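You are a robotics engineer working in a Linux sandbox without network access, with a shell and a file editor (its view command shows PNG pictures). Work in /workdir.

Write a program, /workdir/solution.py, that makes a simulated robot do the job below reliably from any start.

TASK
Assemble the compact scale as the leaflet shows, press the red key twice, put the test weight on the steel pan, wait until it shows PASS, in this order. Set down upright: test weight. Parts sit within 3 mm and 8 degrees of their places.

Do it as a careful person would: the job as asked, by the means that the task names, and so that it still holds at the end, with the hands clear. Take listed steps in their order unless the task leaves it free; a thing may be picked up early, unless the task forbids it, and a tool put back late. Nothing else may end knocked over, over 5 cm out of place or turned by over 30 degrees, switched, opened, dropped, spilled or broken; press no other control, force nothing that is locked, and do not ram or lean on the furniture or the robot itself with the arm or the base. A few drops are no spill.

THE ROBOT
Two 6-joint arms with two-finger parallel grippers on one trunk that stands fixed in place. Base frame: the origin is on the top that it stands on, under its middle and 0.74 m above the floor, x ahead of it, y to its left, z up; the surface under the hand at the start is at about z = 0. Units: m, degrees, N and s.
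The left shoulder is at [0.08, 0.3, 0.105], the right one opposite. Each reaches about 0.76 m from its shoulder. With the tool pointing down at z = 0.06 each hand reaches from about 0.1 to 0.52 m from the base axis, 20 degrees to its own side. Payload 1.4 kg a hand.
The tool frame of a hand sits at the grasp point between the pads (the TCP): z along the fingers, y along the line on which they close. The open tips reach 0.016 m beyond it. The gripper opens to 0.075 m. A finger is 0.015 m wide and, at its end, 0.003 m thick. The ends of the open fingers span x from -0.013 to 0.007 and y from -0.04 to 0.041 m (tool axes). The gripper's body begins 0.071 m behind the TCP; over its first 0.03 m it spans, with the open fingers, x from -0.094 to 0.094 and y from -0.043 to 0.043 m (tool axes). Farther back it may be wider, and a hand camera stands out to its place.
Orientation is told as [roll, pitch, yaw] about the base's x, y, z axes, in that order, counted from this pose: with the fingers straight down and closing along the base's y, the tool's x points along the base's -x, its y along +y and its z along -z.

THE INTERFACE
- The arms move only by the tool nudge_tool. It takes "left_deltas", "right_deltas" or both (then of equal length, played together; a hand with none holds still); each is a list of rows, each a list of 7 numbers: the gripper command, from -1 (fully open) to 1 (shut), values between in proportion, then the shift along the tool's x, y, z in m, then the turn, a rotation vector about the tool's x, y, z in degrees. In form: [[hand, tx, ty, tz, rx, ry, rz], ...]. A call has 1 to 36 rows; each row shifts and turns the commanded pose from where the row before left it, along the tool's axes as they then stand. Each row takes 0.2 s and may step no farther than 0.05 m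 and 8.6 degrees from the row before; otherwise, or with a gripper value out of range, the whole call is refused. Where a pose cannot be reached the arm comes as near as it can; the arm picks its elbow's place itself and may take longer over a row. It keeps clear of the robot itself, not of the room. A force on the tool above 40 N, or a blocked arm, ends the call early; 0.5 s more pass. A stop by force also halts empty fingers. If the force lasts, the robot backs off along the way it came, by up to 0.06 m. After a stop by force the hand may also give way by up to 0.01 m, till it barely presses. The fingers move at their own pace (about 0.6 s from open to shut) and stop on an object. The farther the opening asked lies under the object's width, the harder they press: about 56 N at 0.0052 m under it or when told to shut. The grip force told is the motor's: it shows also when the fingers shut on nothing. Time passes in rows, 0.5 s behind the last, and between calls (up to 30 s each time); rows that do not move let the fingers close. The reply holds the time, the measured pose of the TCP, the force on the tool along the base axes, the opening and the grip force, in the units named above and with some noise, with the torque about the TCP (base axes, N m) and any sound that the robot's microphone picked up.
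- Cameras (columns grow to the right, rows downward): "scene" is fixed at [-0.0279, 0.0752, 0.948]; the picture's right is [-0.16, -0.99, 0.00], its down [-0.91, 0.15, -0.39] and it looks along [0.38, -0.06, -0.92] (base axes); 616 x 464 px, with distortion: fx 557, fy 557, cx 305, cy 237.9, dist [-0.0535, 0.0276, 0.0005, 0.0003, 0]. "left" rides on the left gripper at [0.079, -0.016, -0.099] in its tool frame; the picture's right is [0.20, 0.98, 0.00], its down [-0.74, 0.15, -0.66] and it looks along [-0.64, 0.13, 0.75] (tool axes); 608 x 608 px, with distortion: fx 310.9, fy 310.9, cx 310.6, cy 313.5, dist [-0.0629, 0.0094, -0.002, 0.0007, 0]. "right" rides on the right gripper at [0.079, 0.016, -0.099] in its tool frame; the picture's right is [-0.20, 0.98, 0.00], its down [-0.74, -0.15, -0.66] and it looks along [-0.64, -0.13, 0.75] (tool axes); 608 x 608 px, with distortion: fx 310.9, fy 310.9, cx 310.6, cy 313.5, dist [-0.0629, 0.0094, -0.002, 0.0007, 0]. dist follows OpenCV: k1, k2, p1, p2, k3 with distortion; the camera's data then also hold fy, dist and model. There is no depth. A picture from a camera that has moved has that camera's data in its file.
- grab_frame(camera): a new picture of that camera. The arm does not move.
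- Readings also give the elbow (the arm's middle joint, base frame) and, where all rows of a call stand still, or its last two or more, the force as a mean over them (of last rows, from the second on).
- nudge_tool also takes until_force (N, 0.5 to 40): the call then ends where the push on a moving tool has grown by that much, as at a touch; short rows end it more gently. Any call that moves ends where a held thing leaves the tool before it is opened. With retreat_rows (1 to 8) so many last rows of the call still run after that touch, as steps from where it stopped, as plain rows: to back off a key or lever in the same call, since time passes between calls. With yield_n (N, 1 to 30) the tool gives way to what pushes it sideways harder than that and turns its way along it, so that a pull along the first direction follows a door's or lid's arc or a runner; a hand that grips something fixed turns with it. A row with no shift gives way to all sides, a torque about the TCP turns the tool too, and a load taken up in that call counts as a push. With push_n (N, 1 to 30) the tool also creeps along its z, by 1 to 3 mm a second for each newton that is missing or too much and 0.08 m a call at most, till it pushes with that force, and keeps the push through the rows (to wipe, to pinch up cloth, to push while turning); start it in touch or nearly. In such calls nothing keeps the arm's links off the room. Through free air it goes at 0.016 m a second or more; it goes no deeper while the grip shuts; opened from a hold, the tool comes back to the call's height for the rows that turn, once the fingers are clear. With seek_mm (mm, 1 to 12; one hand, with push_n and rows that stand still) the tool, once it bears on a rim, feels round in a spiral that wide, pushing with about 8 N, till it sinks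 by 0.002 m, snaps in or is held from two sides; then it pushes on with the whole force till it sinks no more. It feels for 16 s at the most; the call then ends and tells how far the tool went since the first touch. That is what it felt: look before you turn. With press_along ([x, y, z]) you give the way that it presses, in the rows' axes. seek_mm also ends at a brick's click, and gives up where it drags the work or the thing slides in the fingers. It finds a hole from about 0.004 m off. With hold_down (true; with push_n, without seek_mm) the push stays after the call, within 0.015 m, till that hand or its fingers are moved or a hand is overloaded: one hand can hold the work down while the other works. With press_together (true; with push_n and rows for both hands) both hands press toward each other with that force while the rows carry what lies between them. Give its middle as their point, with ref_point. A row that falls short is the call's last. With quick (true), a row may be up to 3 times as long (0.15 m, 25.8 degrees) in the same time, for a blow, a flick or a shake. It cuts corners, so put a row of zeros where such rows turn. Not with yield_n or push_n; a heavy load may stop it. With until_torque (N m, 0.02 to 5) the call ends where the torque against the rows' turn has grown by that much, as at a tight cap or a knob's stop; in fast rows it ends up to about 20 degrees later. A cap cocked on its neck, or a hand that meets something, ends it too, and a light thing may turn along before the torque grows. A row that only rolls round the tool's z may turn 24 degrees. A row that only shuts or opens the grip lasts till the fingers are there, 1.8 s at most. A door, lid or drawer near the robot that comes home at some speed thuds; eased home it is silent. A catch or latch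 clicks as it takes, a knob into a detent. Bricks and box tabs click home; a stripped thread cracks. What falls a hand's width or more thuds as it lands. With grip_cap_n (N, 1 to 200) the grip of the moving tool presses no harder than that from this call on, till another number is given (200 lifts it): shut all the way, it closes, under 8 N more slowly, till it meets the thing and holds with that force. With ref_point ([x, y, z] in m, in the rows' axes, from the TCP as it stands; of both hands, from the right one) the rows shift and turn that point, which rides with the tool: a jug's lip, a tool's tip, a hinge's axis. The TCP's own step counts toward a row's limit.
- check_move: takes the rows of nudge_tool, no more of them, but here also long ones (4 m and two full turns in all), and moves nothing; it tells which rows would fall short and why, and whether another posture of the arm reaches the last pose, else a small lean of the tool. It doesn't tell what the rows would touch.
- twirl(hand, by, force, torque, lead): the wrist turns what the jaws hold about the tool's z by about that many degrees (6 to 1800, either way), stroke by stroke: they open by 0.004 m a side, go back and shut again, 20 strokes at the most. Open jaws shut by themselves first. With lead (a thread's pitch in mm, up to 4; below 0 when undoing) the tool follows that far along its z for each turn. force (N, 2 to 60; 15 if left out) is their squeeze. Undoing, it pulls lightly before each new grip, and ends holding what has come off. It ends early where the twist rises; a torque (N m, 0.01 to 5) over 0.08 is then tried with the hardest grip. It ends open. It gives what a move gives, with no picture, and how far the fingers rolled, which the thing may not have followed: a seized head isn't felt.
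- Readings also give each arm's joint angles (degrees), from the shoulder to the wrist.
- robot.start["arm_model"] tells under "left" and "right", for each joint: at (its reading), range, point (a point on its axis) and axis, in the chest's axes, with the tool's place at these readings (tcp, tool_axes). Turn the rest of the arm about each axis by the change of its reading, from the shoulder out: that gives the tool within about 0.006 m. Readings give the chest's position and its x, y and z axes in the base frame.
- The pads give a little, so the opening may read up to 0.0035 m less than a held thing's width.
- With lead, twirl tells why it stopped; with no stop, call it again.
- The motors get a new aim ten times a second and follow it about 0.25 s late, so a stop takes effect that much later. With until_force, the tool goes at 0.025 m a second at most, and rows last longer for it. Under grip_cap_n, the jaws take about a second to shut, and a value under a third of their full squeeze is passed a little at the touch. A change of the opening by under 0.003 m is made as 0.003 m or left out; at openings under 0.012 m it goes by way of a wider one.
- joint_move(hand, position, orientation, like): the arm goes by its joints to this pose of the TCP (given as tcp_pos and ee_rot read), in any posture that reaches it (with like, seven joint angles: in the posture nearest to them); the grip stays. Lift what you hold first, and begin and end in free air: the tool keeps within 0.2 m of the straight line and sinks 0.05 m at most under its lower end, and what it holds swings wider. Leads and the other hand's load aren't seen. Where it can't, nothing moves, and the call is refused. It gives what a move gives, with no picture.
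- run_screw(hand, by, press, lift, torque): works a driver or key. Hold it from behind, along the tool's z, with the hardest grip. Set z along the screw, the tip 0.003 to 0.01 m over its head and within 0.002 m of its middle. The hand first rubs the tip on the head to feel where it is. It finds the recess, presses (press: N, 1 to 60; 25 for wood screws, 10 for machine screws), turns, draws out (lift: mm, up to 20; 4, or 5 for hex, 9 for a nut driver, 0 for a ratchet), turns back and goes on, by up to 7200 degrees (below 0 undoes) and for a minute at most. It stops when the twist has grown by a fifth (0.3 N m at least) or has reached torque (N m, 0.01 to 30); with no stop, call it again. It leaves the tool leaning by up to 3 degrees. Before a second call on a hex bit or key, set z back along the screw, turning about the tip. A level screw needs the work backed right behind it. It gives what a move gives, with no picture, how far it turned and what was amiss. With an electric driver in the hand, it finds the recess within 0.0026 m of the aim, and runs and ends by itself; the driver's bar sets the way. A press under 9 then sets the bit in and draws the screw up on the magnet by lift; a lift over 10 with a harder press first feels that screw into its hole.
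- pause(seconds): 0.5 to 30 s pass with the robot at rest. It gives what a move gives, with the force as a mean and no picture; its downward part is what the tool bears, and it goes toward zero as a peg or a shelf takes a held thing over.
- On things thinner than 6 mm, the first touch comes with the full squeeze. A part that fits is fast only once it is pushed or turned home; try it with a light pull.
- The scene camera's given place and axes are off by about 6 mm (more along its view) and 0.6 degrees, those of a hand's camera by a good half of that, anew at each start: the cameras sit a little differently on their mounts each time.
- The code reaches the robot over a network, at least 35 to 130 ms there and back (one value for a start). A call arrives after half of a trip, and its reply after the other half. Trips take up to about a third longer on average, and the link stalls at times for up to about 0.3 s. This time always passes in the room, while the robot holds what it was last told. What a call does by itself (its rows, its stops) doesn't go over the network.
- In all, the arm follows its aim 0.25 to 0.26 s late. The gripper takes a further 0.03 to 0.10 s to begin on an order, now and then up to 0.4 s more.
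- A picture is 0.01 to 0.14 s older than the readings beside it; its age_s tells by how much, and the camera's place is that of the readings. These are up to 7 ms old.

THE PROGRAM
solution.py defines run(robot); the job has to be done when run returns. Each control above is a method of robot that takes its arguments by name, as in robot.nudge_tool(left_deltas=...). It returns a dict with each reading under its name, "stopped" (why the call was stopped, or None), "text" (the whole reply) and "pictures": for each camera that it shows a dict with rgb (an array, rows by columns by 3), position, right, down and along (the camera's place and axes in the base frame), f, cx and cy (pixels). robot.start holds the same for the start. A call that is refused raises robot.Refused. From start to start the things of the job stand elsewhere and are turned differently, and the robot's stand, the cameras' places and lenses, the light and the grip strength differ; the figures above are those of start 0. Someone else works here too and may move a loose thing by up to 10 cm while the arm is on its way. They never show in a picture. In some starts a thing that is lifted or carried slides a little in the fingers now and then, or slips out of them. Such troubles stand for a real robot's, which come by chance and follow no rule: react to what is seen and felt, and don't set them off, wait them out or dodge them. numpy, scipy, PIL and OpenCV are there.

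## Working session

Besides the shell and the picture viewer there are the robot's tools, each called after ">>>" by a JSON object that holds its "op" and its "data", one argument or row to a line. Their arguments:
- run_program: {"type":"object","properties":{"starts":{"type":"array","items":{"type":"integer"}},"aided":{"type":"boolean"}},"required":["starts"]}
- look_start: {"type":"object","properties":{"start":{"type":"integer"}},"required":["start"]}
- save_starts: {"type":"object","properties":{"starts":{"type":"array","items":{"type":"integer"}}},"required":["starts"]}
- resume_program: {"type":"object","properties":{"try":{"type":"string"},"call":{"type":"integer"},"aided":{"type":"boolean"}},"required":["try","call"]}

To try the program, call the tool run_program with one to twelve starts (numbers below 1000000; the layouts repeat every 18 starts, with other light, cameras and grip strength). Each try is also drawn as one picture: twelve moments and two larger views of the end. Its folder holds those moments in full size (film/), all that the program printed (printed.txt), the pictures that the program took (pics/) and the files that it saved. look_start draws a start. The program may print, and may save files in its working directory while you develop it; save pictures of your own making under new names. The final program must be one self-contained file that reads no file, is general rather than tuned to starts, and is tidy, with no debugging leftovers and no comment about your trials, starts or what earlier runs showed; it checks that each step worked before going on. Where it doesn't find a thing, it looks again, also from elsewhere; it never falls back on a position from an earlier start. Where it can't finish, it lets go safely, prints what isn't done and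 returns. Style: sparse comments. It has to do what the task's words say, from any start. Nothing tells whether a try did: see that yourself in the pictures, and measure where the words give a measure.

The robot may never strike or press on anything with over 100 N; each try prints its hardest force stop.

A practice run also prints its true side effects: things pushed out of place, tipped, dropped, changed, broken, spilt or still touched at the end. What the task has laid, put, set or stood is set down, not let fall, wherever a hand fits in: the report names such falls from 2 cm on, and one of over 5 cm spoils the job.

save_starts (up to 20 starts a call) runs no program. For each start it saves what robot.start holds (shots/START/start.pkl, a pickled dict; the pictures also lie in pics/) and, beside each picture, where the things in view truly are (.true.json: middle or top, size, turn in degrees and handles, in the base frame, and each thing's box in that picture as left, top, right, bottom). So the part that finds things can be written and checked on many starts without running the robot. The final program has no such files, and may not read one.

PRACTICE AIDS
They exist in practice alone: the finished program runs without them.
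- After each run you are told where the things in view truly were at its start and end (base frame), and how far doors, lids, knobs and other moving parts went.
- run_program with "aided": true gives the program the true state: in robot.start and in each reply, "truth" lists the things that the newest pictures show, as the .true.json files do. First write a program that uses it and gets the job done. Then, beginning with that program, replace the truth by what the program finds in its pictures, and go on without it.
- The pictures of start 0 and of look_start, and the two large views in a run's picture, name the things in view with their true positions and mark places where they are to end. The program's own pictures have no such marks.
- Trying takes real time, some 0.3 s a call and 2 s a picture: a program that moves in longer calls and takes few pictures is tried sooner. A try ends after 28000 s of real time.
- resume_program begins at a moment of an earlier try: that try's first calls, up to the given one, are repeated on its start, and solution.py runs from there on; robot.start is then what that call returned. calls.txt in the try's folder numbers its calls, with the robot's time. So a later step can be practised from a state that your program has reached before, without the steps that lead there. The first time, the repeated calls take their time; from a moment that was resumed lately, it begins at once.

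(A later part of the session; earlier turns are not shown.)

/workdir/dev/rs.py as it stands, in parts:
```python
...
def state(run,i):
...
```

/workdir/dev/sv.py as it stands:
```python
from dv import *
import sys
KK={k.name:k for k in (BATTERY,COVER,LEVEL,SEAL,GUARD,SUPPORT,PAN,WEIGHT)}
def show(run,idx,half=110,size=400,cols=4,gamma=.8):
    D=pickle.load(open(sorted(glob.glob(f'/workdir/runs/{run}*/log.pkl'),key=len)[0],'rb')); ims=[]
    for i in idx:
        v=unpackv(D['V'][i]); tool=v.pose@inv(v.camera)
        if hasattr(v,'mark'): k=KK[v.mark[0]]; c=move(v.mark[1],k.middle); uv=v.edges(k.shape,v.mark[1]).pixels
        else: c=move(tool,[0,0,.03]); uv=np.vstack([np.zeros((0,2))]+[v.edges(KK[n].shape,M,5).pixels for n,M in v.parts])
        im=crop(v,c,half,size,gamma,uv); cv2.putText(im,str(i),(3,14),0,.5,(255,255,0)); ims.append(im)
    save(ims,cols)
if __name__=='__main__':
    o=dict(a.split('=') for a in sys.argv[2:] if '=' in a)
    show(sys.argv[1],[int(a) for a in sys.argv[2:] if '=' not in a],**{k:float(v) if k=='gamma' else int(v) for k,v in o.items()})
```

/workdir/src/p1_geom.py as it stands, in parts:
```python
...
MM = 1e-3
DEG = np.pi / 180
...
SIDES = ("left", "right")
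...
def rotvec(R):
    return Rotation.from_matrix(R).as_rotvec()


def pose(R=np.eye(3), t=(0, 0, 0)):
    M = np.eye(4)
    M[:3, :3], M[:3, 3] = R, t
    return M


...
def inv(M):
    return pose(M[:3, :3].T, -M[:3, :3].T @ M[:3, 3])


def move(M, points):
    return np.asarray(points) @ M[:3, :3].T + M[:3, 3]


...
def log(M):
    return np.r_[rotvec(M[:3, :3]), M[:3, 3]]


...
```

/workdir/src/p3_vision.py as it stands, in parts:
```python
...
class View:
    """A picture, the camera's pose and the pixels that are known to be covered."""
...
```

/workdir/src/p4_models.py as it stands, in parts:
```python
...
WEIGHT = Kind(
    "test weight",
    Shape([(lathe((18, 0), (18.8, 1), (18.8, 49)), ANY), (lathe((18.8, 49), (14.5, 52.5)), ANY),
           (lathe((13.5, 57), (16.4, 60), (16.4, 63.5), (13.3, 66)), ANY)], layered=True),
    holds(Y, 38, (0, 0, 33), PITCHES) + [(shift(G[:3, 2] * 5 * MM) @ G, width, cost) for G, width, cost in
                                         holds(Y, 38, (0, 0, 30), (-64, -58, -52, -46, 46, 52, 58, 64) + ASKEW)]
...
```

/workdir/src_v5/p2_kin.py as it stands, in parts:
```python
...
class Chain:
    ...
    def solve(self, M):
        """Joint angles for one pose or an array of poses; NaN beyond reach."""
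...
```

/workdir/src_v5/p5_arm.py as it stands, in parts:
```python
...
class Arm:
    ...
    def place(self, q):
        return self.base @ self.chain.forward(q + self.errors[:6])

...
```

```bash
cd /workdir && for s in 52 48 53; do echo == $s; awk '/pressing/{p=1} p' runs/033_start$s/log.txt | grep -v "align\|display\|inspect" | cut -c1-160 | head -48; done
```

```text
== 52
c415 v107 pressing 4 [-1.7 2.5 -8.4] [-0.1 0.2 4.3] click
c424 v109 pressing 4 [-2.1 2.8 -8.6] [0.1 0.9 3.6] click
c436 v112 PLAN test weight right 6.17 True 38.00 14.00 [4.0 -135.7 43.9] [0.7 0.1 -0.7]
c438 v112 PLAN test weight right 6.44 True 38.00 14.00 [68.4 -184.0 43.2] [0.6 0.1 -0.8]
c440 v112 PLAN test weight right 7.85 True 38.00 14.00 [68.4 -184.0 43.2] [0.6 0.3 -0.7]
c442 v112 PLAN test weight right 8.46 True 38.00 14.00 [4.0 -135.7 43.9] [0.7 0.3 -0.6]
c444 v112 PLAN test weight left 9.38 True 38.00 14.00 [35.5 133.5 43.9] [0.7 0.1 -0.7]
c448 v112 PLAN test weight left 9.63 True 38.00 14.00 [70.0 206.2 43.2] [0.6 0.1 -0.8]
c450 v112 PLAN test weight right 10.22 True 38.00 14.00 [5.4 -130.8 35.2] [0.3 0.1 -1.0]
c456 v113 hover True 0.77 161 [-1.2 0.7 0.9] [0.7 -1.1 0.2]
c457 v113 down [0.6 -0.2 0.1 -0.6 -0.8 1.1]
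c459 v113 shut 37.50 38.00 53.20
c462 v115 held True 0.79 0.63 113 [-0.0 -0.0 0.0 -0.0 -0.2 -0.1] 37.50 err[-1.5 -0.1 2.0] tilt 89
c465 v116 held True 0.91 0.76 136 [-0.0 -0.1 0.0 -0.3 -0.2 0.2] 37.50 err[-0.2 0.5 1.2] tilt 89
c468 v116 aside [32.6 -146.5 27.8]
c478 v118 PLAN test weight left 6.07 True 38.00 14.00 [35.5 133.5 43.9] [0.6 -0.4 -0.7]
c484 v119 hover True 0.75 174 [-0.5 0.3 0.3] [1.6 -1.8 0.3]
c488 v119 down [0.1 -0.2 0.0 -1.0 -0.2 -0.2]
c490 v119 shut 37.20 38.00 53.10
c493 v121 held False 0.09 0.86 133 [0.4 -2.1 0.4 -1.0 -0.3 -0.6] 37.20 err[-2.6 4.6 -3.5] tilt 85
c496 v122 held True 0.66 0.78 120 [0.3 -2.9 0.3 0.3 -0.2 -2.1] 37.20 err[-0.6 3.3 0.9] tilt 4
c500 v122 aside [34.0 128.0 9.0]
c508 v124 PLAN test weight left 0.12 False 38.00 14.00 [-2.4 1.6 100.8] [0.1 0.1 -1.0]
c514 v125 hover True 0.76 133 [0.1 -0.3 -0.0] [-1.4 -1.4 1.2]
c517 v125 down [-0.1 0.1 0.1 -1.2 0.4 -0.4]
c519 v125 shut 37.40 38.00 52.30
c522 v127 held True 0.99 0.54 70 [-0.0 0.9 -0.0 0.1 -0.1 -0.7] 37.40 err[0.6 0.4 0.5] tilt 3
c528 v128 held True 0.99 0.69 90 [0.0 1.1 0.0 0.3 -0.0 -1.2] 37.40 err[-0.4 0.3 -0.2] tilt 1
c528 v128 off [-1.4 0.3 1.3] [0.3 0.4 0.0]
c530 v129 held True 0.98 0.60 79 [-0.3 0.6 -0.1 0.4 -0.2 -0.9] 37.40 err[0.2 0.5 -0.2] tilt 0
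c530 v129 within 6.50 [-0.8 0.5 1.3] [-0.4 0.2 0.0] [1.4 -1.2 -5.1] 
c532 v130 held True 0.99 0.81 105 [-0.0 0.7 -0.0 -0.1 0.0 0.2] 37.40 err[-0.2 -0.4 1.3] tilt 0
c532 v130 within 4.00 [-0.2 -0.4 0.8] [-0.0 0.3 0.0] [-0.7 0.3 -3.3] 
c540 v132 SEATED test weight 0.68 [-0.3 -0.1 1.0] [-0.1 0.5 0.0] 0.70 [-0.4 -0.2 1.2] err[-0.3 -0.1 1.5] tilt 0
c540 v132 DONE test weight
== 48
c463 v120 pressing 4 [-2.2 0.6 -7.5] [0.2 -1.4 5.2] click
c472 v122 pressing 4 [-0.4 0.2 -7.6] [1.2 -1.6 4.8] click
c484 v125 PLAN test weight right 0.31 False 38.00 14.00 [-7.8 1.0 100.4] [-0.0 0.2 -1.0]
c490 v126 hover True 0.56 98 [0.1 0.3 -0.1] [-1.7 2.1 -0.1]
c491 v126 down [0.4 -0.2 -0.3 0.4 -1.0 -0.4]
c493 v126 shut 37.40 38.00 60.60
c496 v128 held True 0.84 0.60 85 [0.1 -0.4 0.1 -0.3 -0.1 -0.0] 37.40 err[-0.5 -2.5 -0.4] tilt 2
c502 v129 held True 0.86 0.62 89 [0.2 -0.7 0.1 0.1 0.1 -1.1] 37.40 err[0.1 -0.7 0.2] tilt 3
c502 v129 off [2.1 1.3 1.7] [-0.0 -0.5 0.0]
c505 v130 held True 0.88 0.59 85 [0.2 -0.7 0.0 0.2 0.2 -1.7] 37.40 err[0.1 -0.2 -0.4] tilt 2
c505 v130 off [1.1 1.8 0.1] [0.2 0.0 0.0]
c508 v131 held True 0.87 0.59 85 [0.2 -1.1 0.1 0.3 0.2 -2.3] 37.40 err[-0.7 0.3 -0.9] tilt 2
c508 v131 off [1.3 2.3 1.6] [0.3 -0.4 0.0]
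c511 v132 held True 0.89 0.60 85 [0.1 -0.5 0.0 0.1 0.2 -1.8] 37.40 err[0.0 0.0 -0.5] tilt 2
c511 v132 off [1.0 0.0 -0.0] [0.4 0.7 -0.0]
c513 v133 held True 0.88 0.59 85 [0.1 -0.8 0.0 0.2 0.2 -2.3] 37.40 err[-0.7 0.1 -0.6] tilt 3
c513 v133 within 6.50 [1.3 2.1 4.9] [0.3 -0.5 0.0] [0.3 -0.2 -3.7] 
c515 v134 held True 0.89 0.60 87 [0.1 -0.5 -0.0 0.0 0.2 -2.1] 37.40 err[-0.3 -0.1 -0.5] tilt 2
c515 v134 within 4.00 [0.7 2.9 1.0] [0.2 0.1 -0.0] [1.5 0.9 -5.2] 
c518 v135 held True 0.91 0.60 87 [-0.1 -0.2 -0.0 -0.3 0.1 -1.4] 37.40 err[-0.1 0.2 0.3] tilt 2
c518 v135 off [-0.1 1.2 0.8] [0.1 0.5 -0.0]
c520 v136 held True 0.88 0.58 84 [0.1 0.6 0.0 -0.2 -0.0 -1.2] 37.40 err[-0.7 0.3 1.1] tilt 3
c520 v136 within 6.50 [0.3 3.3 3.6] [0.5 0.6 -0.0] [0.0 0.9 -4.6] 
c523 v137 held True 0.89 0.64 91 [0.1 1.2 0.1 -0.1 -0.2 -0.9] 37.40 err[-1.5 -0.7 1.1] tilt 4
c523 v137 off [0.5 1.5 -1.4] [0.0 0.5 -0.0]
c526 v138 held True 0.89 0.62 89 [0.1 1.1 0.1 -0.3 -0.3 -0.9] 37.40 err[-0.9 -0.3 0.9] tilt 4
c526 v138 off [0.1 1.9 1.4] [0.1 -0.2 0.0]
c529 v139 held True 0.89 0.61 88 [0.2 1.0 0.1 -0.4 -0.3 -1.1] 37.40 err[-1.1 -0.7 1.5] tilt 4
c529 v139 off [0.9 1.5 1.0] [0.1 -0.1 0.0]
c532 v140 held True 0.90 0.62 88 [0.2 1.1 0.1 -0.3 -0.3 -1.3] 37.40 err[-0.9 -0.6 1.4] tilt 4
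c532 v140 off [0.1 1.6 0.9] [0.2 0.2 -0.0]
c536 v141   wide 0.48 0.50
c536 v141 held True 0.92 0.48 71 [0.3 -0.4 0.1 0.4 -0.0 -4.2] 37.40 err[-0.4 -2.4 -1.0] tilt 2
c539 v141 aside [4.0 -130.0 9.0]
c547 v143 PLAN test weight right 0.34 False 38.00 14.00 [-6.2 0.6 100.8] [0.0 -0.1 -1.0]
c553 v144 hover True 0.73 136 [-0.0 -0.7 0.8] [0.0 2.1 -0.1]
c556 v144 down [-0.0 0.1 -0.1 0.2 0.8 0.2]
c558 v144 shut 37.20 38.00 60.10
c561 v146   wide 0.42 0.30
c561 v146 held True 0.93 0.42 58 [-0.1 -0.2 -0.0 -0.2 -0.2 -0.1] 37.20 err[0.5 -1.4 1.3] tilt 1
c566 v147 held True 0.88 0.70 98 [-0.3 1.6 -0.0 0.5 0.3 -1.7] 37.20 err[0.0 -0.5 -0.9] tilt 2
c566 v147 off [-2.0 1.5 0.6] [0.7 2.6 -0.0]
c569 v148 held True 0.88 0.65 91 [-0.3 1.2 -0.0 0.4 0.2 -1.9] 37.20 err[-0.2 -0.3 -0.6] tilt 1
c569 v148 off [0.8 0.7 0.9] [-0.2 -0.5 0.0]
c571 v149 held True 0.90 0.65 93 [-0.0 1.1 -0.0 0.3 0.2 -1.9] 37.20 err[0.5 -0.5 -0.7] tilt 0
c571 v149 within 6.50 [0.5 1.5 0.8] [-0.2 -0.3 0.0] [1.2 1.0 -4.6] 
c573 v150 held True 0.90 0.68 98 [0.1 1.1 -0.0 0.2 0.2 -1.9] 37.20 err[0.7 0.0 -0.9] tilt 0
c573 v150 within 4.00 [0.7 2.0 -1.4] [0.1 0.1 -0.0] [0.8 1.4 -4.3] 
== 53
c420 v109 pressing 4 [-1.2 0.1 -7.6] [1.0 -2.0 5.6] click
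c429 v111 pressing 4 [-1.7 0.8 -7.3] [0.1 1.8 5.5] click
c439 v114 PLAN test weight right 0.16 False 38.00 14.00 [-6.2 0.6 100.8] [0.1 -0.0 -1.0]
c447 v115 hover True 0.74 132 [-0.6 -0.1 0.4] [0.8 0.1 -1.0]
c448 v115 down [0.4 0.1 0.2 0.1 0.4 -1.1]
c450 v115 shut 37.40 38.00 50.90
c453 v117 held True 0.98 0.56 71 [-0.2 0.1 -0.1 0.6 0.0 -1.4] 37.40 err[-0.9 -0.6 -0.8] tilt 2
c460 v118 held True 0.96 0.65 84 [-0.4 1.7 -0.0 0.1 0.1 -0.7] 37.40 err[-0.3 0.4 -0.4] tilt 1
c460 v118 off [1.7 0.4 1.1] [0.3 1.2 0.0]
c463 v119 held True 0.96 0.65 84 [-0.3 1.3 -0.0 0.1 0.1 -1.2] 37.40 err[-0.1 0.8 -1.1] tilt 0
c463 v119 off [0.9 1.8 0.4] [0.0 -0.6 -0.0]
c466 v120 held True 0.94 0.69 89 [-0.4 1.5 -0.1 0.3 0.2 -1.4] 37.40 err[0.5 0.4 -0.6] tilt 1
c466 v120 off [1.5 2.4 -2.1] [-0.1 0.5 -0.0]
c469 v121 held True 0.95 0.66 83 [-0.4 1.5 -0.1 0.3 0.2 -1.5] 37.40 err[-0.4 0.2 -1.1] tilt 0
c469 v121 off [0.6 2.2 -0.6] [0.2 -0.1 0.0]
c473 v122 held True 0.61 0.79 104 [0.2 0.1 0.0 0.5 0.0 -4.0] 37.40 err[-0.1 -2.1 0.0] tilt 2
c477 v122 aside [4.0 -130.0 9.0]
c485 v124 PLAN test weight right 0.14 False 38.00 14.00 [-6.2 0.6 100.8] [0.1 -0.1 -1.0]
c491 v125 hover True 0.79 138 [-0.0 0.1 -0.2] [1.2 0.6 1.4]
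c492 v125 down [0.0 -0.3 -0.3 -0.9 0.2 0.6]
c494 v125 shut 37.40 38.00 51.40
c497 v127 held True 0.92 0.58 75 [0.0 -0.0 0.0 0.4 -0.1 -0.9] 37.40 err[0.2 0.4 -1.4] tilt 2
c502 v128 held True 0.95 0.72 92 [-0.5 0.1 -0.1 0.2 -0.0 -0.8] 37.40 err[0.1 1.0 -0.5] tilt 0
c502 v128 off [-0.9 2.0 1.0] [0.2 0.2 -0.0]
c505 v129 held True 0.95 0.76 97 [-0.6 0.1 -0.1 0.3 -0.1 -0.8] 37.40 err[0.6 0.9 -0.4] tilt 1
c505 v129 off [0.6 1.9 2.1] [0.5 -0.3 0.0]
c508 v130 held True 0.96 0.77 97 [-0.8 0.1 -0.1 0.2 -0.1 -0.8] 37.40 err[0.6 0.5 -1.1] tilt 0
c508 v130 off [1.6 1.5 1.4] [0.2 -0.3 0.0]
c511 v131 held True 0.95 0.72 92 [-0.7 0.1 -0.2 0.3 -0.0 -0.8] 37.40 err[0.3 0.8 -0.8] tilt 0
c511 v131 off [1.3 1.8 -0.3] [0.1 0.1 -0.0]
c514 v132 held True 0.93 0.73 92 [-0.5 -0.9 -0.1 -0.3 -0.3 1.2] 37.40 err[0.0 -0.3 1.6] tilt 3
c518 v132 aside [4.0 -130.0 9.0]
c526 v134 PLAN test weight right 0.13 False 38.00 14.00 [-6.2 0.6 100.8] [0.1 -0.1 -1.0]
c532 v135 hover True 0.78 136 [0.1 -0.1 -0.1] [1.5 -1.1 1.2]
c533 v135 down [0.0 -0.0 0.3 0.0 0.4 0.0]
c535 v135 shut 37.40 38.00 51.10
c538 v137 held True 0.93 0.52 69 [0.3 -2.1 0.1 -0.1 -0.1 -2.0] 37.40 err[1.1 -0.4 -0.9] tilt 2
c543 v138 held True 0.94 0.68 89 [-0.8 1.2 -0.1 0.3 0.0 -0.9] 37.40 err[0.4 0.1 -0.1] tilt 4
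c543 v138 off [-1.6 2.1 3.4] [1.9 3.2 -0.0]
c545 v139 held True 0.97 0.66 84 [-0.5 1.3 -0.1 0.2 -0.1 -1.0] 37.40 err[0.4 0.1 0.0] tilt 0
c545 v139 off [1.4 0.1 -1.5] [-0.3 0.3 0.0]
c547 v140 held True 0.95 0.68 89 [-0.3 1.1 -0.1 0.2 -0.1 -1.0] 37.40 err[0.1 0.7 0.1] tilt 0
c547 v140 within 6.50 [0.1 2.7 -0.4] [0.0 -0.3 0.0] [1.8 1.7 -4.5] 
c549 v141 held True 0.95 0.63 83 [-0.2 1.1 -0.1 0.2 -0.1 -1.1] 37.40 err[0.1 0.7 0.1] tilt 0
c549 v141 within 4.00 [0.1 2.7 -0.4] [0.0 -0.3 0.0] [0.5 -0.3 -5.8] 
c557 v143 SEATED test weight 0.76 [-0.3 2.2 1.1] [-0.4 0.8 0.0] 0.76 [-0.3 2.4 1.3] err[-0.3 0.2 1.6] tilt 0
c557 v143 DONE test weight
```

```bash
cd /workdir && awk '/pressing/{p=1} p' runs/033_start53/log.txt | grep "align\|off\|PLAN" | cut -c1-160 | sed -n 3,32p; echo; awk '/pressing/{p=1} p' runs/033_start48/log.txt | grep "align\|off\|PLAN" | cut -c1-160 | sed -n 3,26p; echo;  awk '/DONE penl|DONE battery$/{n++} n==2' runs/033_start47/log.txt | grep -v "inspect\|align" | cut -c1-160 | head -60
```

```text
c446 v114    align [-0.5 -1.1 -0.5] [-0.4 0.1 0.1]
c448 v115    align [-0.1 -0.3 1.1] [0.4 -0.1 -0.1]
c457 v117    align [-1.7 -0.3 -0.9] [-0.0 0.6 0.2]
c459 v117    align [0.3 -0.8 0.8] [0.0 -0.3 -0.1]
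c460 v118 off [1.7 0.4 1.1] [0.3 1.2 0.0]
c462 v118    align [-0.5 0.4 0.6] [0.2 -0.2 0.2]
c463 v119 off [0.9 1.8 0.4] [0.0 -0.6 -0.0]
c465 v119    align [0.8 0.5 -2.4] [-0.3 0.3 -0.1]
c466 v120 off [1.5 2.4 -2.1] [-0.1 0.5 -0.0]
c468 v120    align [-0.1 0.7 0.1] [0.1 -0.0 0.0]
c469 v121 off [0.6 2.2 -0.6] [0.2 -0.1 0.0]
c475 v122    align [0.1 0.1 1.1] [0.1 -0.6 0.0]
c485 v124 PLAN test weight right 0.14 False 38.00 14.00 [-6.2 0.6 100.8] [0.1 -0.1 -1.0]
c490 v124    align [0.1 -0.1 0.9] [-0.1 0.0 0.0]
c492 v125    align [-0.8 0.4 -0.8] [0.2 0.2 0.3]
c501 v127    align [-0.6 -0.9 0.1] [-0.4 0.1 -0.2]
c502 v128 off [-0.9 2.0 1.0] [0.2 0.2 -0.0]
c504 v128    align [-0.1 0.4 1.6] [0.3 -0.1 -0.1]
c505 v129 off [0.6 1.9 2.1] [0.5 -0.3 0.0]
c507 v129    align [0.3 0.1 1.4] [0.1 -0.2 -0.1]
c508 v130 off [1.6 1.5 1.4] [0.2 -0.3 0.0]
c510 v130    align [0.2 0.4 -0.1] [0.1 0.0 0.1]
c511 v131 off [1.3 1.8 -0.3] [0.1 0.1 -0.0]
c516 v132    align [0.8 -1.1 -0.3] [0.1 -0.2 -0.5]
c526 v134 PLAN test weight right 0.13 False 38.00 14.00 [-6.2 0.6 100.8] [0.1 -0.1 -1.0]
c531 v134    align [-0.4 0.1 1.5] [0.0 0.2 0.2]
c533 v135    align [-0.2 -0.3 -0.0] [0.1 -0.0 -0.3]
c542 v137    align [-0.7 -1.1 1.6] [-0.1 0.1 -0.2]
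c543 v138 off [-1.6 2.1 3.4] [1.9 3.2 -0.0]
c544 v138    align [-0.1 -0.5 -1.8] [-0.0 0.3 -0.0]

c489 v125    align [-1.0 1.3 -0.8] [0.2 0.1 -0.1]
c491 v126    align [-1.1 0.3 0.4] [-0.2 0.3 0.3]
c501 v128    align [-0.2 0.5 -0.1] [0.1 0.1 0.2]
c502 v129 off [2.1 1.3 1.7] [-0.0 -0.5 0.0]
c504 v129    align [0.6 0.2 0.3] [0.2 0.1 0.1]
c505 v130 off [1.1 1.8 0.1] [0.2 0.0 0.0]
c507 v130    align [0.8 0.7 1.9] [0.3 -0.2 -0.0]
c508 v131 off [1.3 2.3 1.6] [0.3 -0.4 0.0]
c510 v131    align [0.4 -1.4 -0.9] [0.0 0.1 -0.3]
c511 v132 off [1.0 0.0 -0.0] [0.4 0.7 -0.0]
c517 v134    align [-0.2 -0.8 -0.0] [-0.2 0.1 -0.0]
c518 v135 off [-0.1 1.2 0.8] [0.1 0.5 -0.0]
c522 v136    align [1.1 -0.3 -1.7] [-0.1 -0.2 -0.3]
c523 v137 off [0.5 1.5 -1.4] [0.0 0.5 -0.0]
c525 v137    align [0.3 -0.1 1.2] [0.0 -0.1 -0.2]
c526 v138 off [0.1 1.9 1.4] [0.1 -0.2 0.0]
c528 v138    align [0.3 -0.2 1.0] [0.1 -0.2 -0.2]
c529 v139 off [0.9 1.5 1.0] [0.1 -0.1 0.0]
c531 v139    align [-0.3 0.0 1.0] [0.1 -0.0 0.3]
c532 v140 off [0.1 1.6 0.9] [0.2 0.2 -0.0]
c537 v141    align [0.8 -0.1 0.0] [-0.2 -0.2 0.0]
c547 v143 PLAN test weight right 0.34 False 38.00 14.00 [-6.2 0.6 100.8] [0.0 -0.1 -1.0]
c552 v143    align [0.1 -0.9 0.7] [-0.2 -0.1 0.1]
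c554 v144    align [-1.3 0.3 -1.5] [0.1 0.1 0.1]

c135 v37 DONE battery
c141 v39 PLAN battery cover left 3.55 False 49.00 14.00 [68.0 4.6 50.6] [0.4 0.1 -0.9]
c147 v40 hover True 0.99 144 [0.6 -0.5 -0.4] [1.4 1.4 2.3]
c148 v40 down [-0.1 -0.1 -0.0 0.0 1.7 -0.4]
c150 v40 shut 48.60 49.00 36.20
c153 v42 held True 0.82 0.98 107 [-0.1 0.0 -0.0 0.0 0.0 -0.2] 48.60 err[1.0 1.5 -0.6] tilt 0
c158 v43   SLID 0.35 0.63
c158 v43 held True 0.72 0.63 73 [-0.0 0.4 -0.0 -2.3 0.1 -6.2] 48.00 err[-0.0 0.6 0.6] tilt 0
c158 v43 off [-0.0 -0.4 -6.4] [-0.1 -0.1 0.5]
c161 v44   SLID 0.38 0.63
c161 v44 held True 0.75 0.63 72 [-0.1 0.5 -0.0 -2.4 0.1 -6.2] 48.00 err[0.2 0.8 0.6] tilt 0
c161 v44 off [0.2 -0.2 -1.4] [-0.2 0.1 -0.0]
c163 v45   SLID 0.39 0.61
c163 v45 held True 0.72 0.61 70 [-0.1 0.3 0.0 -2.4 0.1 -6.0] 48.00 err[0.2 0.5 -0.1] tilt 1
c163 v45 within 6.50 [1.2 -0.5 11.9] [-0.5 -0.6 -0.0] [1.5 -0.3 3.5] 
c166 v46   SLID 0.40 0.66
c166 v46 held True 0.74 0.66 77 [-0.1 2.2 -0.2 -3.3 -0.0 -6.2] 48.00 err[-0.4 1.8 0.2] tilt 0
c166 v46 off [-0.4 0.8 -1.8] [-1.9 -0.0 -0.1]
c168 v47   SLID 0.35 0.61
c168 v47 held True 0.75 0.61 70 [-0.1 0.2 0.0 -2.3 0.1 -6.0] 48.00 err[0.2 0.4 0.5] tilt 1
c168 v47 within 6.50 [1.2 -1.6 11.5] [1.3 -0.4 0.4] [0.9 0.2 4.0] 
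c171 v48   SLID 0.34 0.79
c171 v48 held True 0.73 0.79 90 [-0.1 1.1 -0.1 -2.9 0.1 -5.9] 48.00 err[-0.1 1.4 -0.3] tilt 0
c171 v48 off [-0.1 -0.4 -2.3] [-1.1 0.2 -0.2]
c173 v49   SLID 0.35 0.61
c173 v49 held True 0.74 0.61 69 [-0.1 0.1 0.0 -2.3 0.1 -5.7] 48.00 err[-0.3 1.1 0.4] tilt 1
c173 v49 within 6.50 [0.7 0.3 11.4] [0.6 -0.4 0.5] [2.3 -1.4 5.2] 
c178 v50   SLID 0.31 0.77
c178 v50 held True 0.74 0.77 89 [-0.2 1.3 -0.1 -2.9 0.0 -5.9] 48.00 err[0.2 1.4 -0.0] tilt 0
c178 v50 off [0.2 -1.8 -1.0] [-1.6 -0.1 -0.1]
c181 v51   SLID 0.37 0.75
c181 v51 held True 0.74 0.75 87 [-0.0 1.7 -0.1 -3.0 0.0 -6.2] 48.00 err[-0.4 0.8 -0.1] tilt 1
c181 v51 off [0.6 -0.4 -2.1] [-0.7 0.2 0.1]
c183 v52   SLID 0.25 0.61
c183 v52 held True 0.74 0.61 69 [-0.1 0.2 0.1 -2.3 0.1 -5.7] 48.00 err[0.3 0.9 0.1] tilt 1
c183 v52 within 6.50 [0.3 -1.3 1.1] [1.5 0.2 -0.0] [1.3 -2.3 2.0] 
c184 v52 push 5 [-0.4 0.0 -0.1] [2.0 0.5 0.1] [-2.5 1.5 3.7] 
c185 v52 push 8 [-0.7 -0.0 -1.8] [2.2 0.5 0.0] [-0.4 1.5 8.1] 
c186 v52 push 12 [-1.1 -0.0 -2.9] [2.5 0.6 -0.0] [2.3 -1.4 13.4] 
c187 v52 push 16 [-1.5 0.7 -4.1] [2.6 0.7 -0.1] [0.2 1.0 15.6] 
c188 v52 push 21 [-2.4 1.6 -6.3] [2.9 1.0 -0.1] [-3.1 2.5 19.5] snap
c191 v52 DONE battery cover
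c199 v54 PLAN bubble level right 0.52 False 16.00 14.00 [-22.6 -39.8 47.8] [0.1 -0.0 -1.0]
c205 v55 hover True 0.77 51 [-0.2 -0.0 -0.0] [-1.5 -3.3 -0.9]
c208 v56 hover True 0.75 50 [-0.1 0.0 -0.1] [-2.2 -0.3 -2.2]
c209 v56 down [-0.0 0.0 -0.0 -0.6 0.5 -1.2]
c211 v56 shut 14.40 16.00 32.80
c214 v58 held True 0.94 0.60 21 [-0.0 -0.4 0.0 0.0 0.1 -0.2] 14.40 err[-0.1 0.3 0.6] tilt 0
c218 v59 held True 0.97 0.84 31 [-0.0 -0.9 0.0 -0.1 0.2 -0.0] 14.40 err[0.3 0.9 0.4] tilt 1
c218 v59 off [-0.7 0.9 0.9] [-0.3 0.3 -0.0]
c220 v60 held True 0.95 0.91 31 [0.0 -0.6 0.0 -0.0 0.1 0.2] 14.40 err[0.5 0.5 0.6] tilt 1
c220 v60 within 6.50 [-0.5 0.5 2.6] [0.2 0.2 0.0] [1.5 0.5 1.2] 
c221 v60 push 4 [0.1 1.0 -0.5] [0.2 0.2 -0.0] [0.4 -0.4 1.5] 
c222 v60 push 9 [-0.4 1.3 -1.3] [0.2 0.5 -0.0] [-0.5 0.0 9.2] 
c224 v61 held True 0.96 0.89 32 [0.1 -0.1 0.0 -0.0 0.0 0.5] 14.40 err[0.6 0.3 0.1] tilt 1
c224 v61 within 4.00 [-0.4 0.3 0.1] [0.5 0.5 0.0] [-0.2 -1.0 1.0] 
c232 v63 SEATED bubble level 0.63 [-0.2 -0.1 0.4] [-1.3 0.0 0.0] 0.64 [-0.2 -0.1 0.4] err[0.8 -0.1 0.4] tilt 0
c232 v63 DONE bubble level
c240 v65 PLAN dust seal left 0.82 False 30.00 14.00 [-6.2 -0.6 47.8] [-0.1 -0.1 -1.0]
c246 v66 hover True 0.97 117 [0.1 0.1 -0.0] [-0.4 1.4 -1.6]
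```

```bash
cd /workdir && cp solution.py /tmp/sol_dbg.py && sed -n 455,466p runs/033_start53/calls.txt && cat > solution.py <<'E'
import numpy as np
def run(robot):
    def show(tag,r): print(tag, r['t'], np.round(np.array(r['right_tcp_pos'])*1000,1), r['right_joint angles'], r['right_ee_rot'])
    show('start',robot.pause(seconds=0.5))
    for dy in (0,0.002,0,-0.002):
        for dz in (-0.009,0.009):
            r=robot.nudge_tool(right_deltas=[[1,0,dy/4,dz/2,0,0,0]]*2+[[1,0,0,0,0,0,0]]); show('move %g %g'%(dy,dz),r)
            show('  p',robot.pause(seconds=0.5))
E
```

```text
455 653.5 s nudge_tool
456 654.9 s nudge_tool
457 656.3 s nudge_tool
458 657.7 s nudge_tool
459 659.1 s nudge_tool
460 659.2 s grab_frame
461 660.7 s nudge_tool
462 662.0 s nudge_tool
463 662.1 s grab_frame
464 663.6 s nudge_tool
465 665.0 s nudge_tool
466 665.1 s grab_frame
```

>>> {"op": "resume_program", "data": {
  "try": "033_start53",
  "call": 463,
  "aided": true
}}

```text
start 53: the program ran to its end; ended at 681 s after 17 calls; force stops 0; side effects: cs weight is still touched; picture: runs/034_start53/film.png
truly, at the start (base frame, m): dust seal middle [0.285, 0.252, 0.014], turned -4.0 degrees; steel pan middle [0.413, -0.123, 0.014], turned -90.0 degrees; pan guard middle [0.395, -0.231, 0.018], turned -163.0 degrees; penlight battery middle [0.307, 0.199, 0.016], turned -174.0 degrees; penlight battery middle [0.236, 0.163, 0.016], turned 4.0 degrees; battery cover middle [0.429, 0.12, 0.018], turned -177.0 degrees; bubble level middle [0.239, -0.089, 0.017], turned 13.0 degrees; pan support middle [0.32, -0.115, 0.016], turned 157.0 degrees; red key middle [0.305, -0.032, 0.031], slid to -0.0 (shut 0.0, open 0.002); test weight middle [0.252, 0.102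, 0.042], turned 130.0 degrees; steel pan top [0.413, -0.123, 0.019], turned -90.0 degrees; compact scale middle [0.368, 0.002, 0.03], turned -90.0 degrees; grey key middle [0.282, -0.032, 0.031], slid to -0.0 (shut 0.0, open 0.002); scale job board middle [0.368, 0.002, 0.012], turned -90.0 degrees; leaflet middle [0.634, 0.006, 0.133], turned -90.0 degrees
truly, at the end (base frame, m): dust seal middle [0.364, 0.001, 0.034], turned 41.0 degrees; steel pan middle [0.364, 0.002, 0.05], turned -90.0 degrees; pan guard middle [0.364, 0.002, 0.038], turned -90.0 degrees; penlight battery middle [0.425, 0.002, 0.036], turned -90.0 degrees; battery cover middle [0.436, 0.002, 0.038], turned 90.0 degrees; bubble level middle [0.346, -0.04, 0.032], turned -46.0 degrees; red key middle [0.305, -0.032, 0.031], slid to -0.0 (shut 0.0, open 0.002); test weight middle [0.364, 0.005, 0.098], turned 124.0 degrees; compact scale middle [0.368, 0.002, 0.03], turned -90.0 degrees; scale job board middle [0.368, 0.002, 0.012], turned -90.0 degrees; grey key middle [0.282, -0.032, 0.031], slid to -0.0 (shut 0.0, open 0.002); leaflet middle [0.634, 0.006, 0.133], turned -90.0 degrees
truly, parts that move: red key slides from 0 (shut) to 2 (open) mm: -0 at the start, -0 to 1.5 on the way, -0 at the end; grey key slides from 0 (shut) to 2 (open) mm: -0 at the start, -0 to -0 on the way, -0 at the end
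start 663.2 [357.6  14.3 116.3] [55.4, 25.6, 0.0, 77.8, 69.6, 98.6, -107.3] [-4.3, 10.3, 161.8]
move 0 -0.009 664.4 [355.8  14.3 123.4] [55.6, 25.5, 0.0, 76.2, 71.4, 98.6, -107.2] [-4.1, 10.2, 161.9]
  p 665.5 [355.8  14.3 123.5] [55.6, 25.5, 0.0, 76.2, 71.4, 98.6, -107.2] [-4.1, 10.3, 161.9]
move 0 0.009 666.7 [356.5  15.8 118.4] [55.6, 25.5, 0.0, 77.4, 69.8, 98.6, -107.2] [-4.5, 10.4, 161.9]
  p 667.8 [357.3  14.9 118.2] [55.5, 25.5, 0.0, 77.4, 69.8, 98.6, -107.2] [-4.4, 10.3, 161.8]
move 0.002 -0.009 668.9 [355.2  13.6 122.2] [55.6, 25.5, 0.0, 76.5, 71.3, 98.6, -107.2] [-3.9, 10.2, 162.0]
  p 670.0 [355.2  13.6 122.3] [55.6, 25.5, 0.0, 76.5, 71.3, 98.6, -107.2] [-3.9, 10.2, 162.0]
move 0.002 0.009 671.2 [356.6  13.9 116.3] [55.5, 25.5, 0.0, 77.9, 69.7, 98.6, -107.2] [-4.2, 10.3, 161.8]
  p 672.2 [356.6  13.9 116.3] [55.5, 25.5, 0.0, 77.9, 69.7, 98.6, -107.2] [-4.2, 10.3, 161.8]
move 0 -0.009 673.4 [355.1  13.1 121.7] [55.6, 25.2, 0.0, 77.0, 71.0, 98.6, -107.2] [-4.0, 10.2, 162.0]
  p 674.5 [355.1  13.1 121.8] [55.6, 25.2, 0.0, 77.0, 71.0, 98.6, -107.2] [-4.0, 10.2, 162.0]
move 0 0.009 675.6 [356.4  13.3 117.3] [55.5, 25.2, 0.0, 78.1, 69.6, 98.6, -107.3] [-4.3, 10.3, 161.8]
  p 676.7 [356.4  13.3 117.3] [55.5, 25.2, 0.0, 78.1, 69.6, 98.6, -107.3] [-4.3, 10.3, 161.8]
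move -0.002 -0.009 677.9 [354.9  13.6 122.6] [55.6, 25.2, 0.0, 76.8, 71.2, 98.6, -107.2] [-4.0, 10.2, 162.0]
  p 678.9 [355.3  13.6 123.7] [55.6, 25.2, 0.0, 76.6, 71.3, 98.6, -107.2] [-4.1, 10.3, 162.0]
move -0.002 0.009 680.1 [357.2  15.1 120.3] [55.5, 25.2, 0.0, 77.4, 69.8, 98.6, -107.3] [-4.7, 10.4, 161.8]
  p 681.2 [357.1  15.1 120.3] [55.5, 25.2, 0.0, 77.4, 69.8, 98.6, -107.3] [-4.7, 10.4, 161.8]
```

```bash
cd /workdir && cp /tmp/sol_dbg.py solution.py && cd dev && python3 - <<'E'
from sv import *
for run,idx in (('033_start53',[118,119,120,121,128,129,130,131]),('033_start48',range(129,141))):
  D=pickle.load(open(f'/workdir/runs/{run}/log.pkl','rb'))
  for i in idx:
    d=D['V'][i]; T=[t for t in d['truth'] if t['name']=='test weight'][0]
    print(i,(d['joints']/DEG).round(2),((d['pose']@inv(d['camera']))[:3,3]/MM).round(1),((T['centre']-D['S'])/MM).round(1),(d['errors'][:6]/DEG).round(2))
E
```

```text
118 [  54.43   27.06   76.2    71.35   96.61 -107.88] [ -3.9   1.8 107.4] [-2.  0. 94.] [-0.03  0.72  0.18  3.28 -0.06 -2.32]
119 [  55.28   26.44   77.57   69.92   97.87 -107.29] [ -5.1   3.3 107.1] [-3.  1. 94.] [-0.03  0.72  0.18  3.27 -0.05 -2.32]
120 [  54.98   27.36   76.66   70.64   97.35 -107.37] [ -4.2   3.8 104.9] [-3.  2. 91.] [-0.03  0.73  0.2   3.26 -0.04 -2.32]
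121 [  55.19   26.59   77.49   70.     97.64 -107.23] [ -5.2   3.4 106.4] [-3.  2. 93.] [-0.03  0.73  0.2   3.24 -0.03 -2.32]
128 [  54.97   26.39   77.78   70.01   96.8  -107.44] [ -6.5   2.9 105.5] [-5.  1. 94.] [-0.04  0.76  0.2   3.23 -0.04 -2.33]
129 [  54.84   26.34   77.83   69.69   97.08 -107.47] [ -5.1   2.9 106.6] [-4.  1. 95.] [-0.04  0.76  0.21  3.22 -0.03 -2.33]
130 [  54.78   26.66   77.54   69.97   97.25 -107.54] [ -4.    2.6 105.8] [-3.  1. 95.] [-0.03  0.76  0.22  3.2  -0.02 -2.33]
131 [  54.78   26.98   77.34   70.1    97.09 -107.67] [ -4.3   2.8 104.2] [-3.  1. 93.] [-0.03  0.76  0.22  3.19 -0.02 -2.33]
129 [  62.24   22.13   85.92   69.97  105.56 -103.56] [ -5.9   2.7 107.1] [-2.  2. 94.] [-0.14  0.49  0.16 -1.82 -3.19 -0.22]
130 [  62.13   22.15   85.97   69.94  104.96 -103.56] [ -6.8   3.1 106.1] [-3.  2. 93.] [-0.14  0.51  0.17 -1.84 -3.17 -0.21]
131 [  62.13   22.03   85.68   70.12  104.93 -103.57] [ -6.6   3.5 108.3] [-2.  2. 95.] [-0.13  0.53  0.18 -1.86 -3.15 -0.2 ]
132 [  61.89   22.08   85.97   70.15  104.57 -103.52] [ -6.9   1.3 106.2] [-3.  0. 93.] [-0.13  0.55  0.19 -1.89 -3.13 -0.19]
133 [  62.43   22.     86.04   69.79  105.33 -103.33] [ -6.9   3.4 107.6] [-2.  2. 94.] [-0.13  0.56  0.21 -1.91 -3.12 -0.18]
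134 [  62.43   22.52   86.18   69.48  105.06 -103.33] [ -7.4   4.4 103.4] [-3.  3. 90.] [-0.13  0.58  0.22 -1.94 -3.1  -0.17]
135 [  62.44   22.23   85.93   70.24  105.17 -103.52] [ -8.4   2.8 106.4] [-4.  1. 93.] [-0.13  0.6   0.24 -1.96 -3.08 -0.16]
136 [  62.78   22.21   86.52   69.13  105.66 -103.06] [ -7.9   4.9 105.1] [-3.  3. 91.] [-0.13  0.62  0.25 -1.99 -3.06 -0.15]
137 [  62.85   22.01   87.39   68.71  106.59 -102.81] [ -7.7   2.3 103.8] [-2.  1. 90.] [-0.13  0.64  0.26 -2.01 -3.04 -0.14]
138 [  63.1    21.7    87.43   68.68  107.1  -102.62] [ -8.4   2.7 106.4] [-3.  1. 93.] [-0.13  0.66  0.27 -2.04 -3.02 -0.13]
139 [  62.91   21.78   87.37   68.69  106.93 -102.67] [ -7.7   2.3 106.3] [-2.  1. 92.] [-0.13  0.68  0.28 -2.06 -3.   -0.12]
140 [  62.91   21.6    87.51   68.71  106.72 -103.13] [ -8.4   2.3 106.4] [-3.  1. 92.] [-0.12  0.7   0.29 -2.08 -2.98 -0.11]
```

```bash
cd /workdir/dev && python3 - <<'E'
from rs import *
for run,idx in (('033_start53',[118,119,120,121,128,129,130,131]),):
  job,arm,part,v=state(run,idx[0]); D=pickle.load(open(f'/workdir/runs/{run}/log.pkl','rb'))
  for i in idx:
    d=D['V'][i]; arm.errors=d['errors']
    print(i,((d['pose']@inv(d['camera']))[:3,3]/MM).round(1),(arm.place(d['joints'])[:3,3]/MM).round(1),(move(d['mark'][1],WEIGHT.middle)/MM).round(1), (inv(d['mark'][1])@d['pose']@inv(d['camera']))[:3,3]/MM)
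E
cat > /workdir/solution.py <<'E'
import numpy as np
from scipy.spatial.transform import Rotation
DOWN = np.diag([-1.0, 1.0, -1.0])
def run(robot):
    def show(tag,r):
        R=Rotation.from_euler("xyz", r["right_ee_rot"], degrees=True).as_matrix() @ DOWN
        p=r['pictures']['right']; print(tag, r['t'], np.round(np.array(r['right_tcp_pos'])*1000,1), (R.T@(np.array(p['position'])-r['right_tcp_pos'])*1000).round(2), (R.T@np.array(p['along'])).round(4), r['right_width'])
    show('start',robot.grab_frame(camera='right'))
    robot.nudge_tool(right_deltas=[[1,0,0,0.005,0,0,0]]*2)
    show('down',robot.grab_frame(camera='right'))
    robot.nudge_tool(right_deltas=[[-1,0,0,0,0,0,0]])
    show('open',robot.grab_frame(camera='right'))
E
```

```text
118 [ -3.9   1.8 107.4] [ -4.3   0.6 105.2] [-2.3  0.4 93.6] [-2.22404019  0.93928657 46.6966202 ]
119 [ -5.1   3.3 107.1] [ -5.9   2.5 104.9] [-3.1  1.8 92.9] [-2.19220414  0.92544567 47.2590673 ]
120 [ -4.2   3.8 104.9] [ -5.    2.6 102.1] [-2.5  2.4 90.4] [-2.05763675  0.83413801 47.44448414]
121 [ -5.2   3.4 106.4] [ -5.9   2.5 104.1] [-3.4  2.2 91.9] [-2.11045506  0.80469428 47.5352827 ]
128 [ -6.5   2.9 105.5] [ -7.3   1.9 103.3] [-4.9  2.  93.5] [ 1.90533473  0.45991184 44.9467082 ]
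129 [ -5.1   2.9 106.6] [ -5.3   1.7 103.9] [-3.4  1.9 94.6] [ 1.910508    0.37479208 44.9597716 ]
130 [ -4.    2.6 105.8] [ -4.6   1.2 103.2] [-2.4  1.5 93.9] [ 1.97833149  0.33381235 44.92224243]
131 [ -4.3   2.8 104.2] [ -4.7   1.8 101.8] [-2.7  1.8 92.2] [ 1.90960441  0.3998764  45.00356527]
```

>>> {"op": "resume_program", "data": {
  "try": "033_start53",
  "call": 463,
  "aided": true
}}

```text
start 53: the program crashed; ended at 662 s after 1 calls; force stops 0; side effects: cs weight is still touched; picture: runs/035_start53/film.png
truly, at the start (base frame, m): dust seal middle [0.285, 0.252, 0.014], turned -4.0 degrees; steel pan middle [0.413, -0.123, 0.014], turned -90.0 degrees; pan guard middle [0.395, -0.231, 0.018], turned -163.0 degrees; penlight battery middle [0.307, 0.199, 0.016], turned -174.0 degrees; penlight battery middle [0.236, 0.163, 0.016], turned 4.0 degrees; battery cover middle [0.429, 0.12, 0.018], turned -177.0 degrees; bubble level middle [0.239, -0.089, 0.017], turned 13.0 degrees; pan support middle [0.32, -0.115, 0.016], turned 157.0 degrees; red key middle [0.305, -0.032, 0.031], slid to -0.0 (shut 0.0, open 0.002); test weight middle [0.252, 0.102, 0.042], turned 130.0 degrees; steel pan top [0.413, -0.123, 0.019], turned -90.0 degrees; compact scale middle [0.368, 0.002, 0.03], turned -90.0 degrees; grey key middle [0.282, -0.032, 0.031], slid to -0.0 (shut 0.0, open 0.002); scale job board middle [0.368, 0.002, 0.012], turned -90.0 degrees; leaflet middle [0.634, 0.006, 0.133], turned -90.0 degrees
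truly, at the end (base frame, m): steel pan middle [0.364, 0.002, 0.05], turned -90.0 degrees; pan guard middle [0.364, 0.002, 0.038], turned -90.0 degrees; battery cover middle [0.436, 0.002, 0.038], turned 90.0 degrees; bubble level middle [0.346, -0.04, 0.032], turned -46.0 degrees; red key middle [0.305, -0.032, 0.031], slid to -0.0 (shut 0.0, open 0.002); test weight middle [0.365, 0.003, 0.094], turned 123.0 degrees; compact scale middle [0.368, 0.002, 0.03], turned -90.0 degrees; scale job board middle [0.368, 0.002, 0.012], turned -90.0 degrees; grey key middle [0.282, -0.032, 0.031], slid to -0.0 (shut 0.0, open 0.002); leaflet middle [0.634, 0.006, 0.133], turned -90.0 degrees
truly, parts that move: red key slides from 0 (shut) to 2 (open) mm: -0 at the start, -0 to -0 on the way, -0 at the end; grey key slides from 0 (shut) to 2 (open) mm: -0 at the start, -0 to -0 on the way, -0 at the end
Traceback (most recent call last):
  File "solution.py", line 8, in run
    show('start',robot.grab_frame(camera='right'))
    ~~~~^^^^^^^^^^^^^^^^^^^^^^^^^^^^^^^^^^^^^^^^^^
  File "solution.py", line 6, in show
    R=Rotation.from_euler("xyz", r["right_ee_rot"], degrees=True).as_matrix() @ DOWN
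                                 ~^^^^^^^^^^^^^^^^
KeyError: 'right_ee_rot'
```

```bash
cd /workdir && cp /tmp/sol_dbg.py solution.py && ls runs/033_start53/pics | sed -n '236,244p'; ls runs/035_start53/pics | head; cd dev && python3 - <<'E'
from rs import *
import json
job,arm,part,v=state('033_start53',119)
R=Rotation.from_euler("xyz",[-4.3,10.3,161.8],degrees=True).as_matrix()@DOWN
T=pose(R,[.3576,.0143,.1163]); print(arm.chain.solve(T)/DEG)
for f in sorted(glob.glob('/workdir/runs/035_start53/pics/*right.json')):
    j=json.load(open(f)); print(j)
    j['rgb']=np.zeros((608,608,3)); C=View(j).pose
    print(arm.chain.solve(C@inv(arm.mount))/DEG, (inv(T)@C).round(4), arm.mount.round(4),sep='\n')
E
```

```text
481_left.png
490_right.json
490_right.png
494_right.json
494_right.png
496_right.json
496_right.png
503_right.json
503_right.png
508_right.json
508_right.png
509_right.json
509_right.png
[  55.40272004   25.50198811   77.8345295    69.55340455   98.62002102 -107.32104045]
{'position': [0.4078, -0.0261, 0.2273], 'right': [-0.4838, -0.8684, -0.1089], 'down': [-0.7706, 0.3636, 0.5235], 'along': [-0.415, 0.3372, -0.8451], 'f': 310.9, 'cx': 310.6, 'cy': 313.5, 'fy': 310.9, 'dist': [-0.0629, 0.0094, -0.002, 0.0007, 0], 'model': 'radial', 'age_s': 0.022}
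[  55.5576685    25.54002776   77.84766211   69.3987866    98.67365347 -107.21504825]
[[-0.2048 -0.7383 -0.6426  0.0792]
 [ 0.9788 -0.1544 -0.1345  0.0153]
 [ 0.0001 -0.6565  0.7543 -0.0999]
 [ 0.      0.      0.      1.    ]]
[[-0.2053 -0.7375 -0.6434  0.0801]
 [ 0.9787 -0.1561 -0.1334  0.016 ]
 [-0.002  -0.6571  0.7538 -0.0999]
 [ 0.      0.      0.      1.    ]]
{'position': [0.4078, -0.0261, 0.2273], 'right': [-0.4838, -0.8684, -0.1089], 'down': [-0.7705, 0.3636, 0.5235], 'along': [-0.415, 0.3372, -0.8451], 'f': 310.9, 'cx': 310.6, 'cy': 313.5, 'fy': 310.9, 'dist': [-0.0629, 0.0094, -0.002, 0.0007, 0], 'model': 'radial', 'age_s': 0.023}
[  55.55760237   25.54108445   77.84535381   69.40105768   98.67254886 -107.21391226]
[[-0.2048 -0.7383 -0.6426  0.0792]
 [ 0.9788 -0.1544 -0.1345  0.0153]
 [ 0.0001 -0.6565  0.7543 -0.0999]
 [ 0.      0.      0.      1.    ]]
[[-0.2053 -0.7375 -0.6434  0.0801]
 [ 0.9787 -0.1561 -0.1334  0.016 ]
 [-0.002  -0.6571  0.7538 -0.0999]
 [ 0.      0.      0.      1.    ]]
```

>>> {"op": "save_starts", "data": {
  "starts": [53,48]
}}

```text
shots/53: start.pkl, pics/000_scene.true.json, pics/000_right.true.json, pics/000_left.true.json
shots/48: start.pkl, pics/000_scene.true.json, pics/000_right.true.json, pics/000_left.true.json
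```

```bash
cd /workdir/dev && python3 - <<'E'
from rs import *
import json
for f in sorted(glob.glob('/workdir/shots/*/start.pkl')):
    S=pickle.load(open(f,'rb')); out=[]
    for side in SIDES:
        R=Rotation.from_euler("xyz",S[side+'_ee_rot'],degrees=True).as_matrix()@DOWN
        T=pose(R,S[side+'_tcp_pos']); m=inv(T)@View(S['pictures'][side]).pose
        out.append(np.r_[m[:3,3]/MM,rotvec(m[:3,:3])/DEG].round(2))
    print(f.split('/')[-2],*out,S['pictures']['right']['f'])
E
```

```text
0 [  78.76  -16.52 -100.    -34.38  -28.08   74.69] [ 78.67  16.89 -99.96 -29.6  -36.3   96.84] 310.9
1 [ 79.1  -16.39 -99.49 -34.38 -27.85  74.69] [ 79.04  15.83 -99.46 -29.6  -36.08  96.86] 310.9
10 [ 78.73 -16.5  -99.59 -34.32 -27.86  74.72] [ 79.58  17.29 -99.53 -29.5  -36.21  96.75] 310.9
11 [ 79.1  -16.22 -99.92 -34.28 -27.85  74.77] [ 78.57  15.53 -99.47 -29.48 -36.18  96.92] 310.9
12 [ 79.03 -16.02 -99.86 -34.25 -27.98  74.73] [ 79.85  16.47 -99.68 -29.49 -36.27  96.83] 310.9
13 [ 78.88 -16.   -99.56 -34.39 -28.01  74.86] [ 79.59  15.92 -99.84 -29.5  -36.29  97.  ] 310.9
14 [ 79.21 -16.39 -99.78 -34.37 -27.96  74.73] [ 78.8   15.6  -99.7  -29.44 -36.21  96.79] 310.9
15 [ 79.12 -16.62 -99.41 -34.34 -27.96  74.69] [ 79.87  15.99 -98.76 -29.44 -36.31  96.76] 310.9
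16 [ 78.95 -16.66 -99.77 -34.36 -27.84  74.79] [ 78.72  16.76 -99.89 -29.43 -36.06  96.97] 310.9
17 [ 79.08 -16.21 -99.68 -34.34 -28.03  74.73] [ 79.95  16.06 -99.9  -29.54 -36.37  96.84] 310.9
2 [ 79.03 -16.67 -99.7  -34.36 -27.95  74.77] [ 79.37  15.59 -99.98 -29.55 -36.32  96.91] 310.9
3 [ 78.98 -16.02 -99.55 -34.26 -27.93  74.66] [ 79.34  15.89 -99.64 -29.5  -36.15  96.73] 310.9
4 [ 78.93 -16.2  -99.93 -34.35 -28.03  74.64] [ 80.16  17.39 -99.31 -29.49 -36.42  96.72] 310.9
48 [ 78.93 -16.32 -99.86 -34.3  -27.89  74.77] [ 79.12  17.21 -99.7  -29.5  -36.2   96.96] 310.9
5 [ 78.99 -16.09 -99.63 -34.4  -28.02  74.8 ] [ 80.07  16.06 -99.89 -29.6  -36.25  96.98] 310.9
53 [ 78.66 -16.22 -99.95 -34.39 -28.03  74.7 ] [ 78.85  17.26 -99.82 -29.51 -36.27  96.87] 310.9
6 [ 79.16 -16.71 -99.74 -34.38 -28.01  74.74] [ 78.13  16.17 -99.87 -29.54 -36.18  96.85] 310.9
7 [ 79.15 -16.59 -99.75 -34.23 -27.92  74.79] [ 78.38  16.19 -99.87 -29.42 -36.2   96.86] 310.9
8 [ 76.99 -15.71 -97.46 -34.28 -27.95  74.66] [ 80.66  15.62 -98.73 -29.51 -36.24  96.78] 310.9
9 [ 79.23 -16.56 -99.79 -34.35 -27.97  74.73] [ 78.24  15.6  -99.68 -29.44 -36.21  96.86] 310.9
```

```bash
cd /workdir && cat > solution.py <<'E'
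import numpy as np
from scipy.spatial.transform import Rotation
DOWN = np.diag([-1.0, 1.0, -1.0])
def run(robot):
    def show(tag,r,P=None):
        out=[]
        for s in ('left','right'):
            R=Rotation.from_euler("xyz", r[s+"_ee_rot"], degrees=True).as_matrix() @ DOWN
            p=(P or robot.grab_frame(camera=s)['pictures'])[s]
            out+= [(R.T@(np.array(p['position'])-r[s+'_tcp_pos'])*1000).round(2), np.degrees(Rotation.from_matrix(R.T@np.array([p['right'],p['down'],p['along']]).T).as_rotvec()).round(2)]
        print(tag, r['t'], *out)
    show('start',robot.start,robot.start['pictures'])
    for k in range(3): show('pause',robot.pause(seconds=0.5))
    for k in range(5):
        rows=[[-1,0.01*(-1)**k,0.01,-0.005,1,2*(-1)**k,7]]*3+[[-1,0,0,0,0,0,0]]
        show('move',robot.nudge_tool(left_deltas=rows,right_deltas=rows))
    show('pause',robot.pause(seconds=0.5))
E
```

```text
(no output)
```

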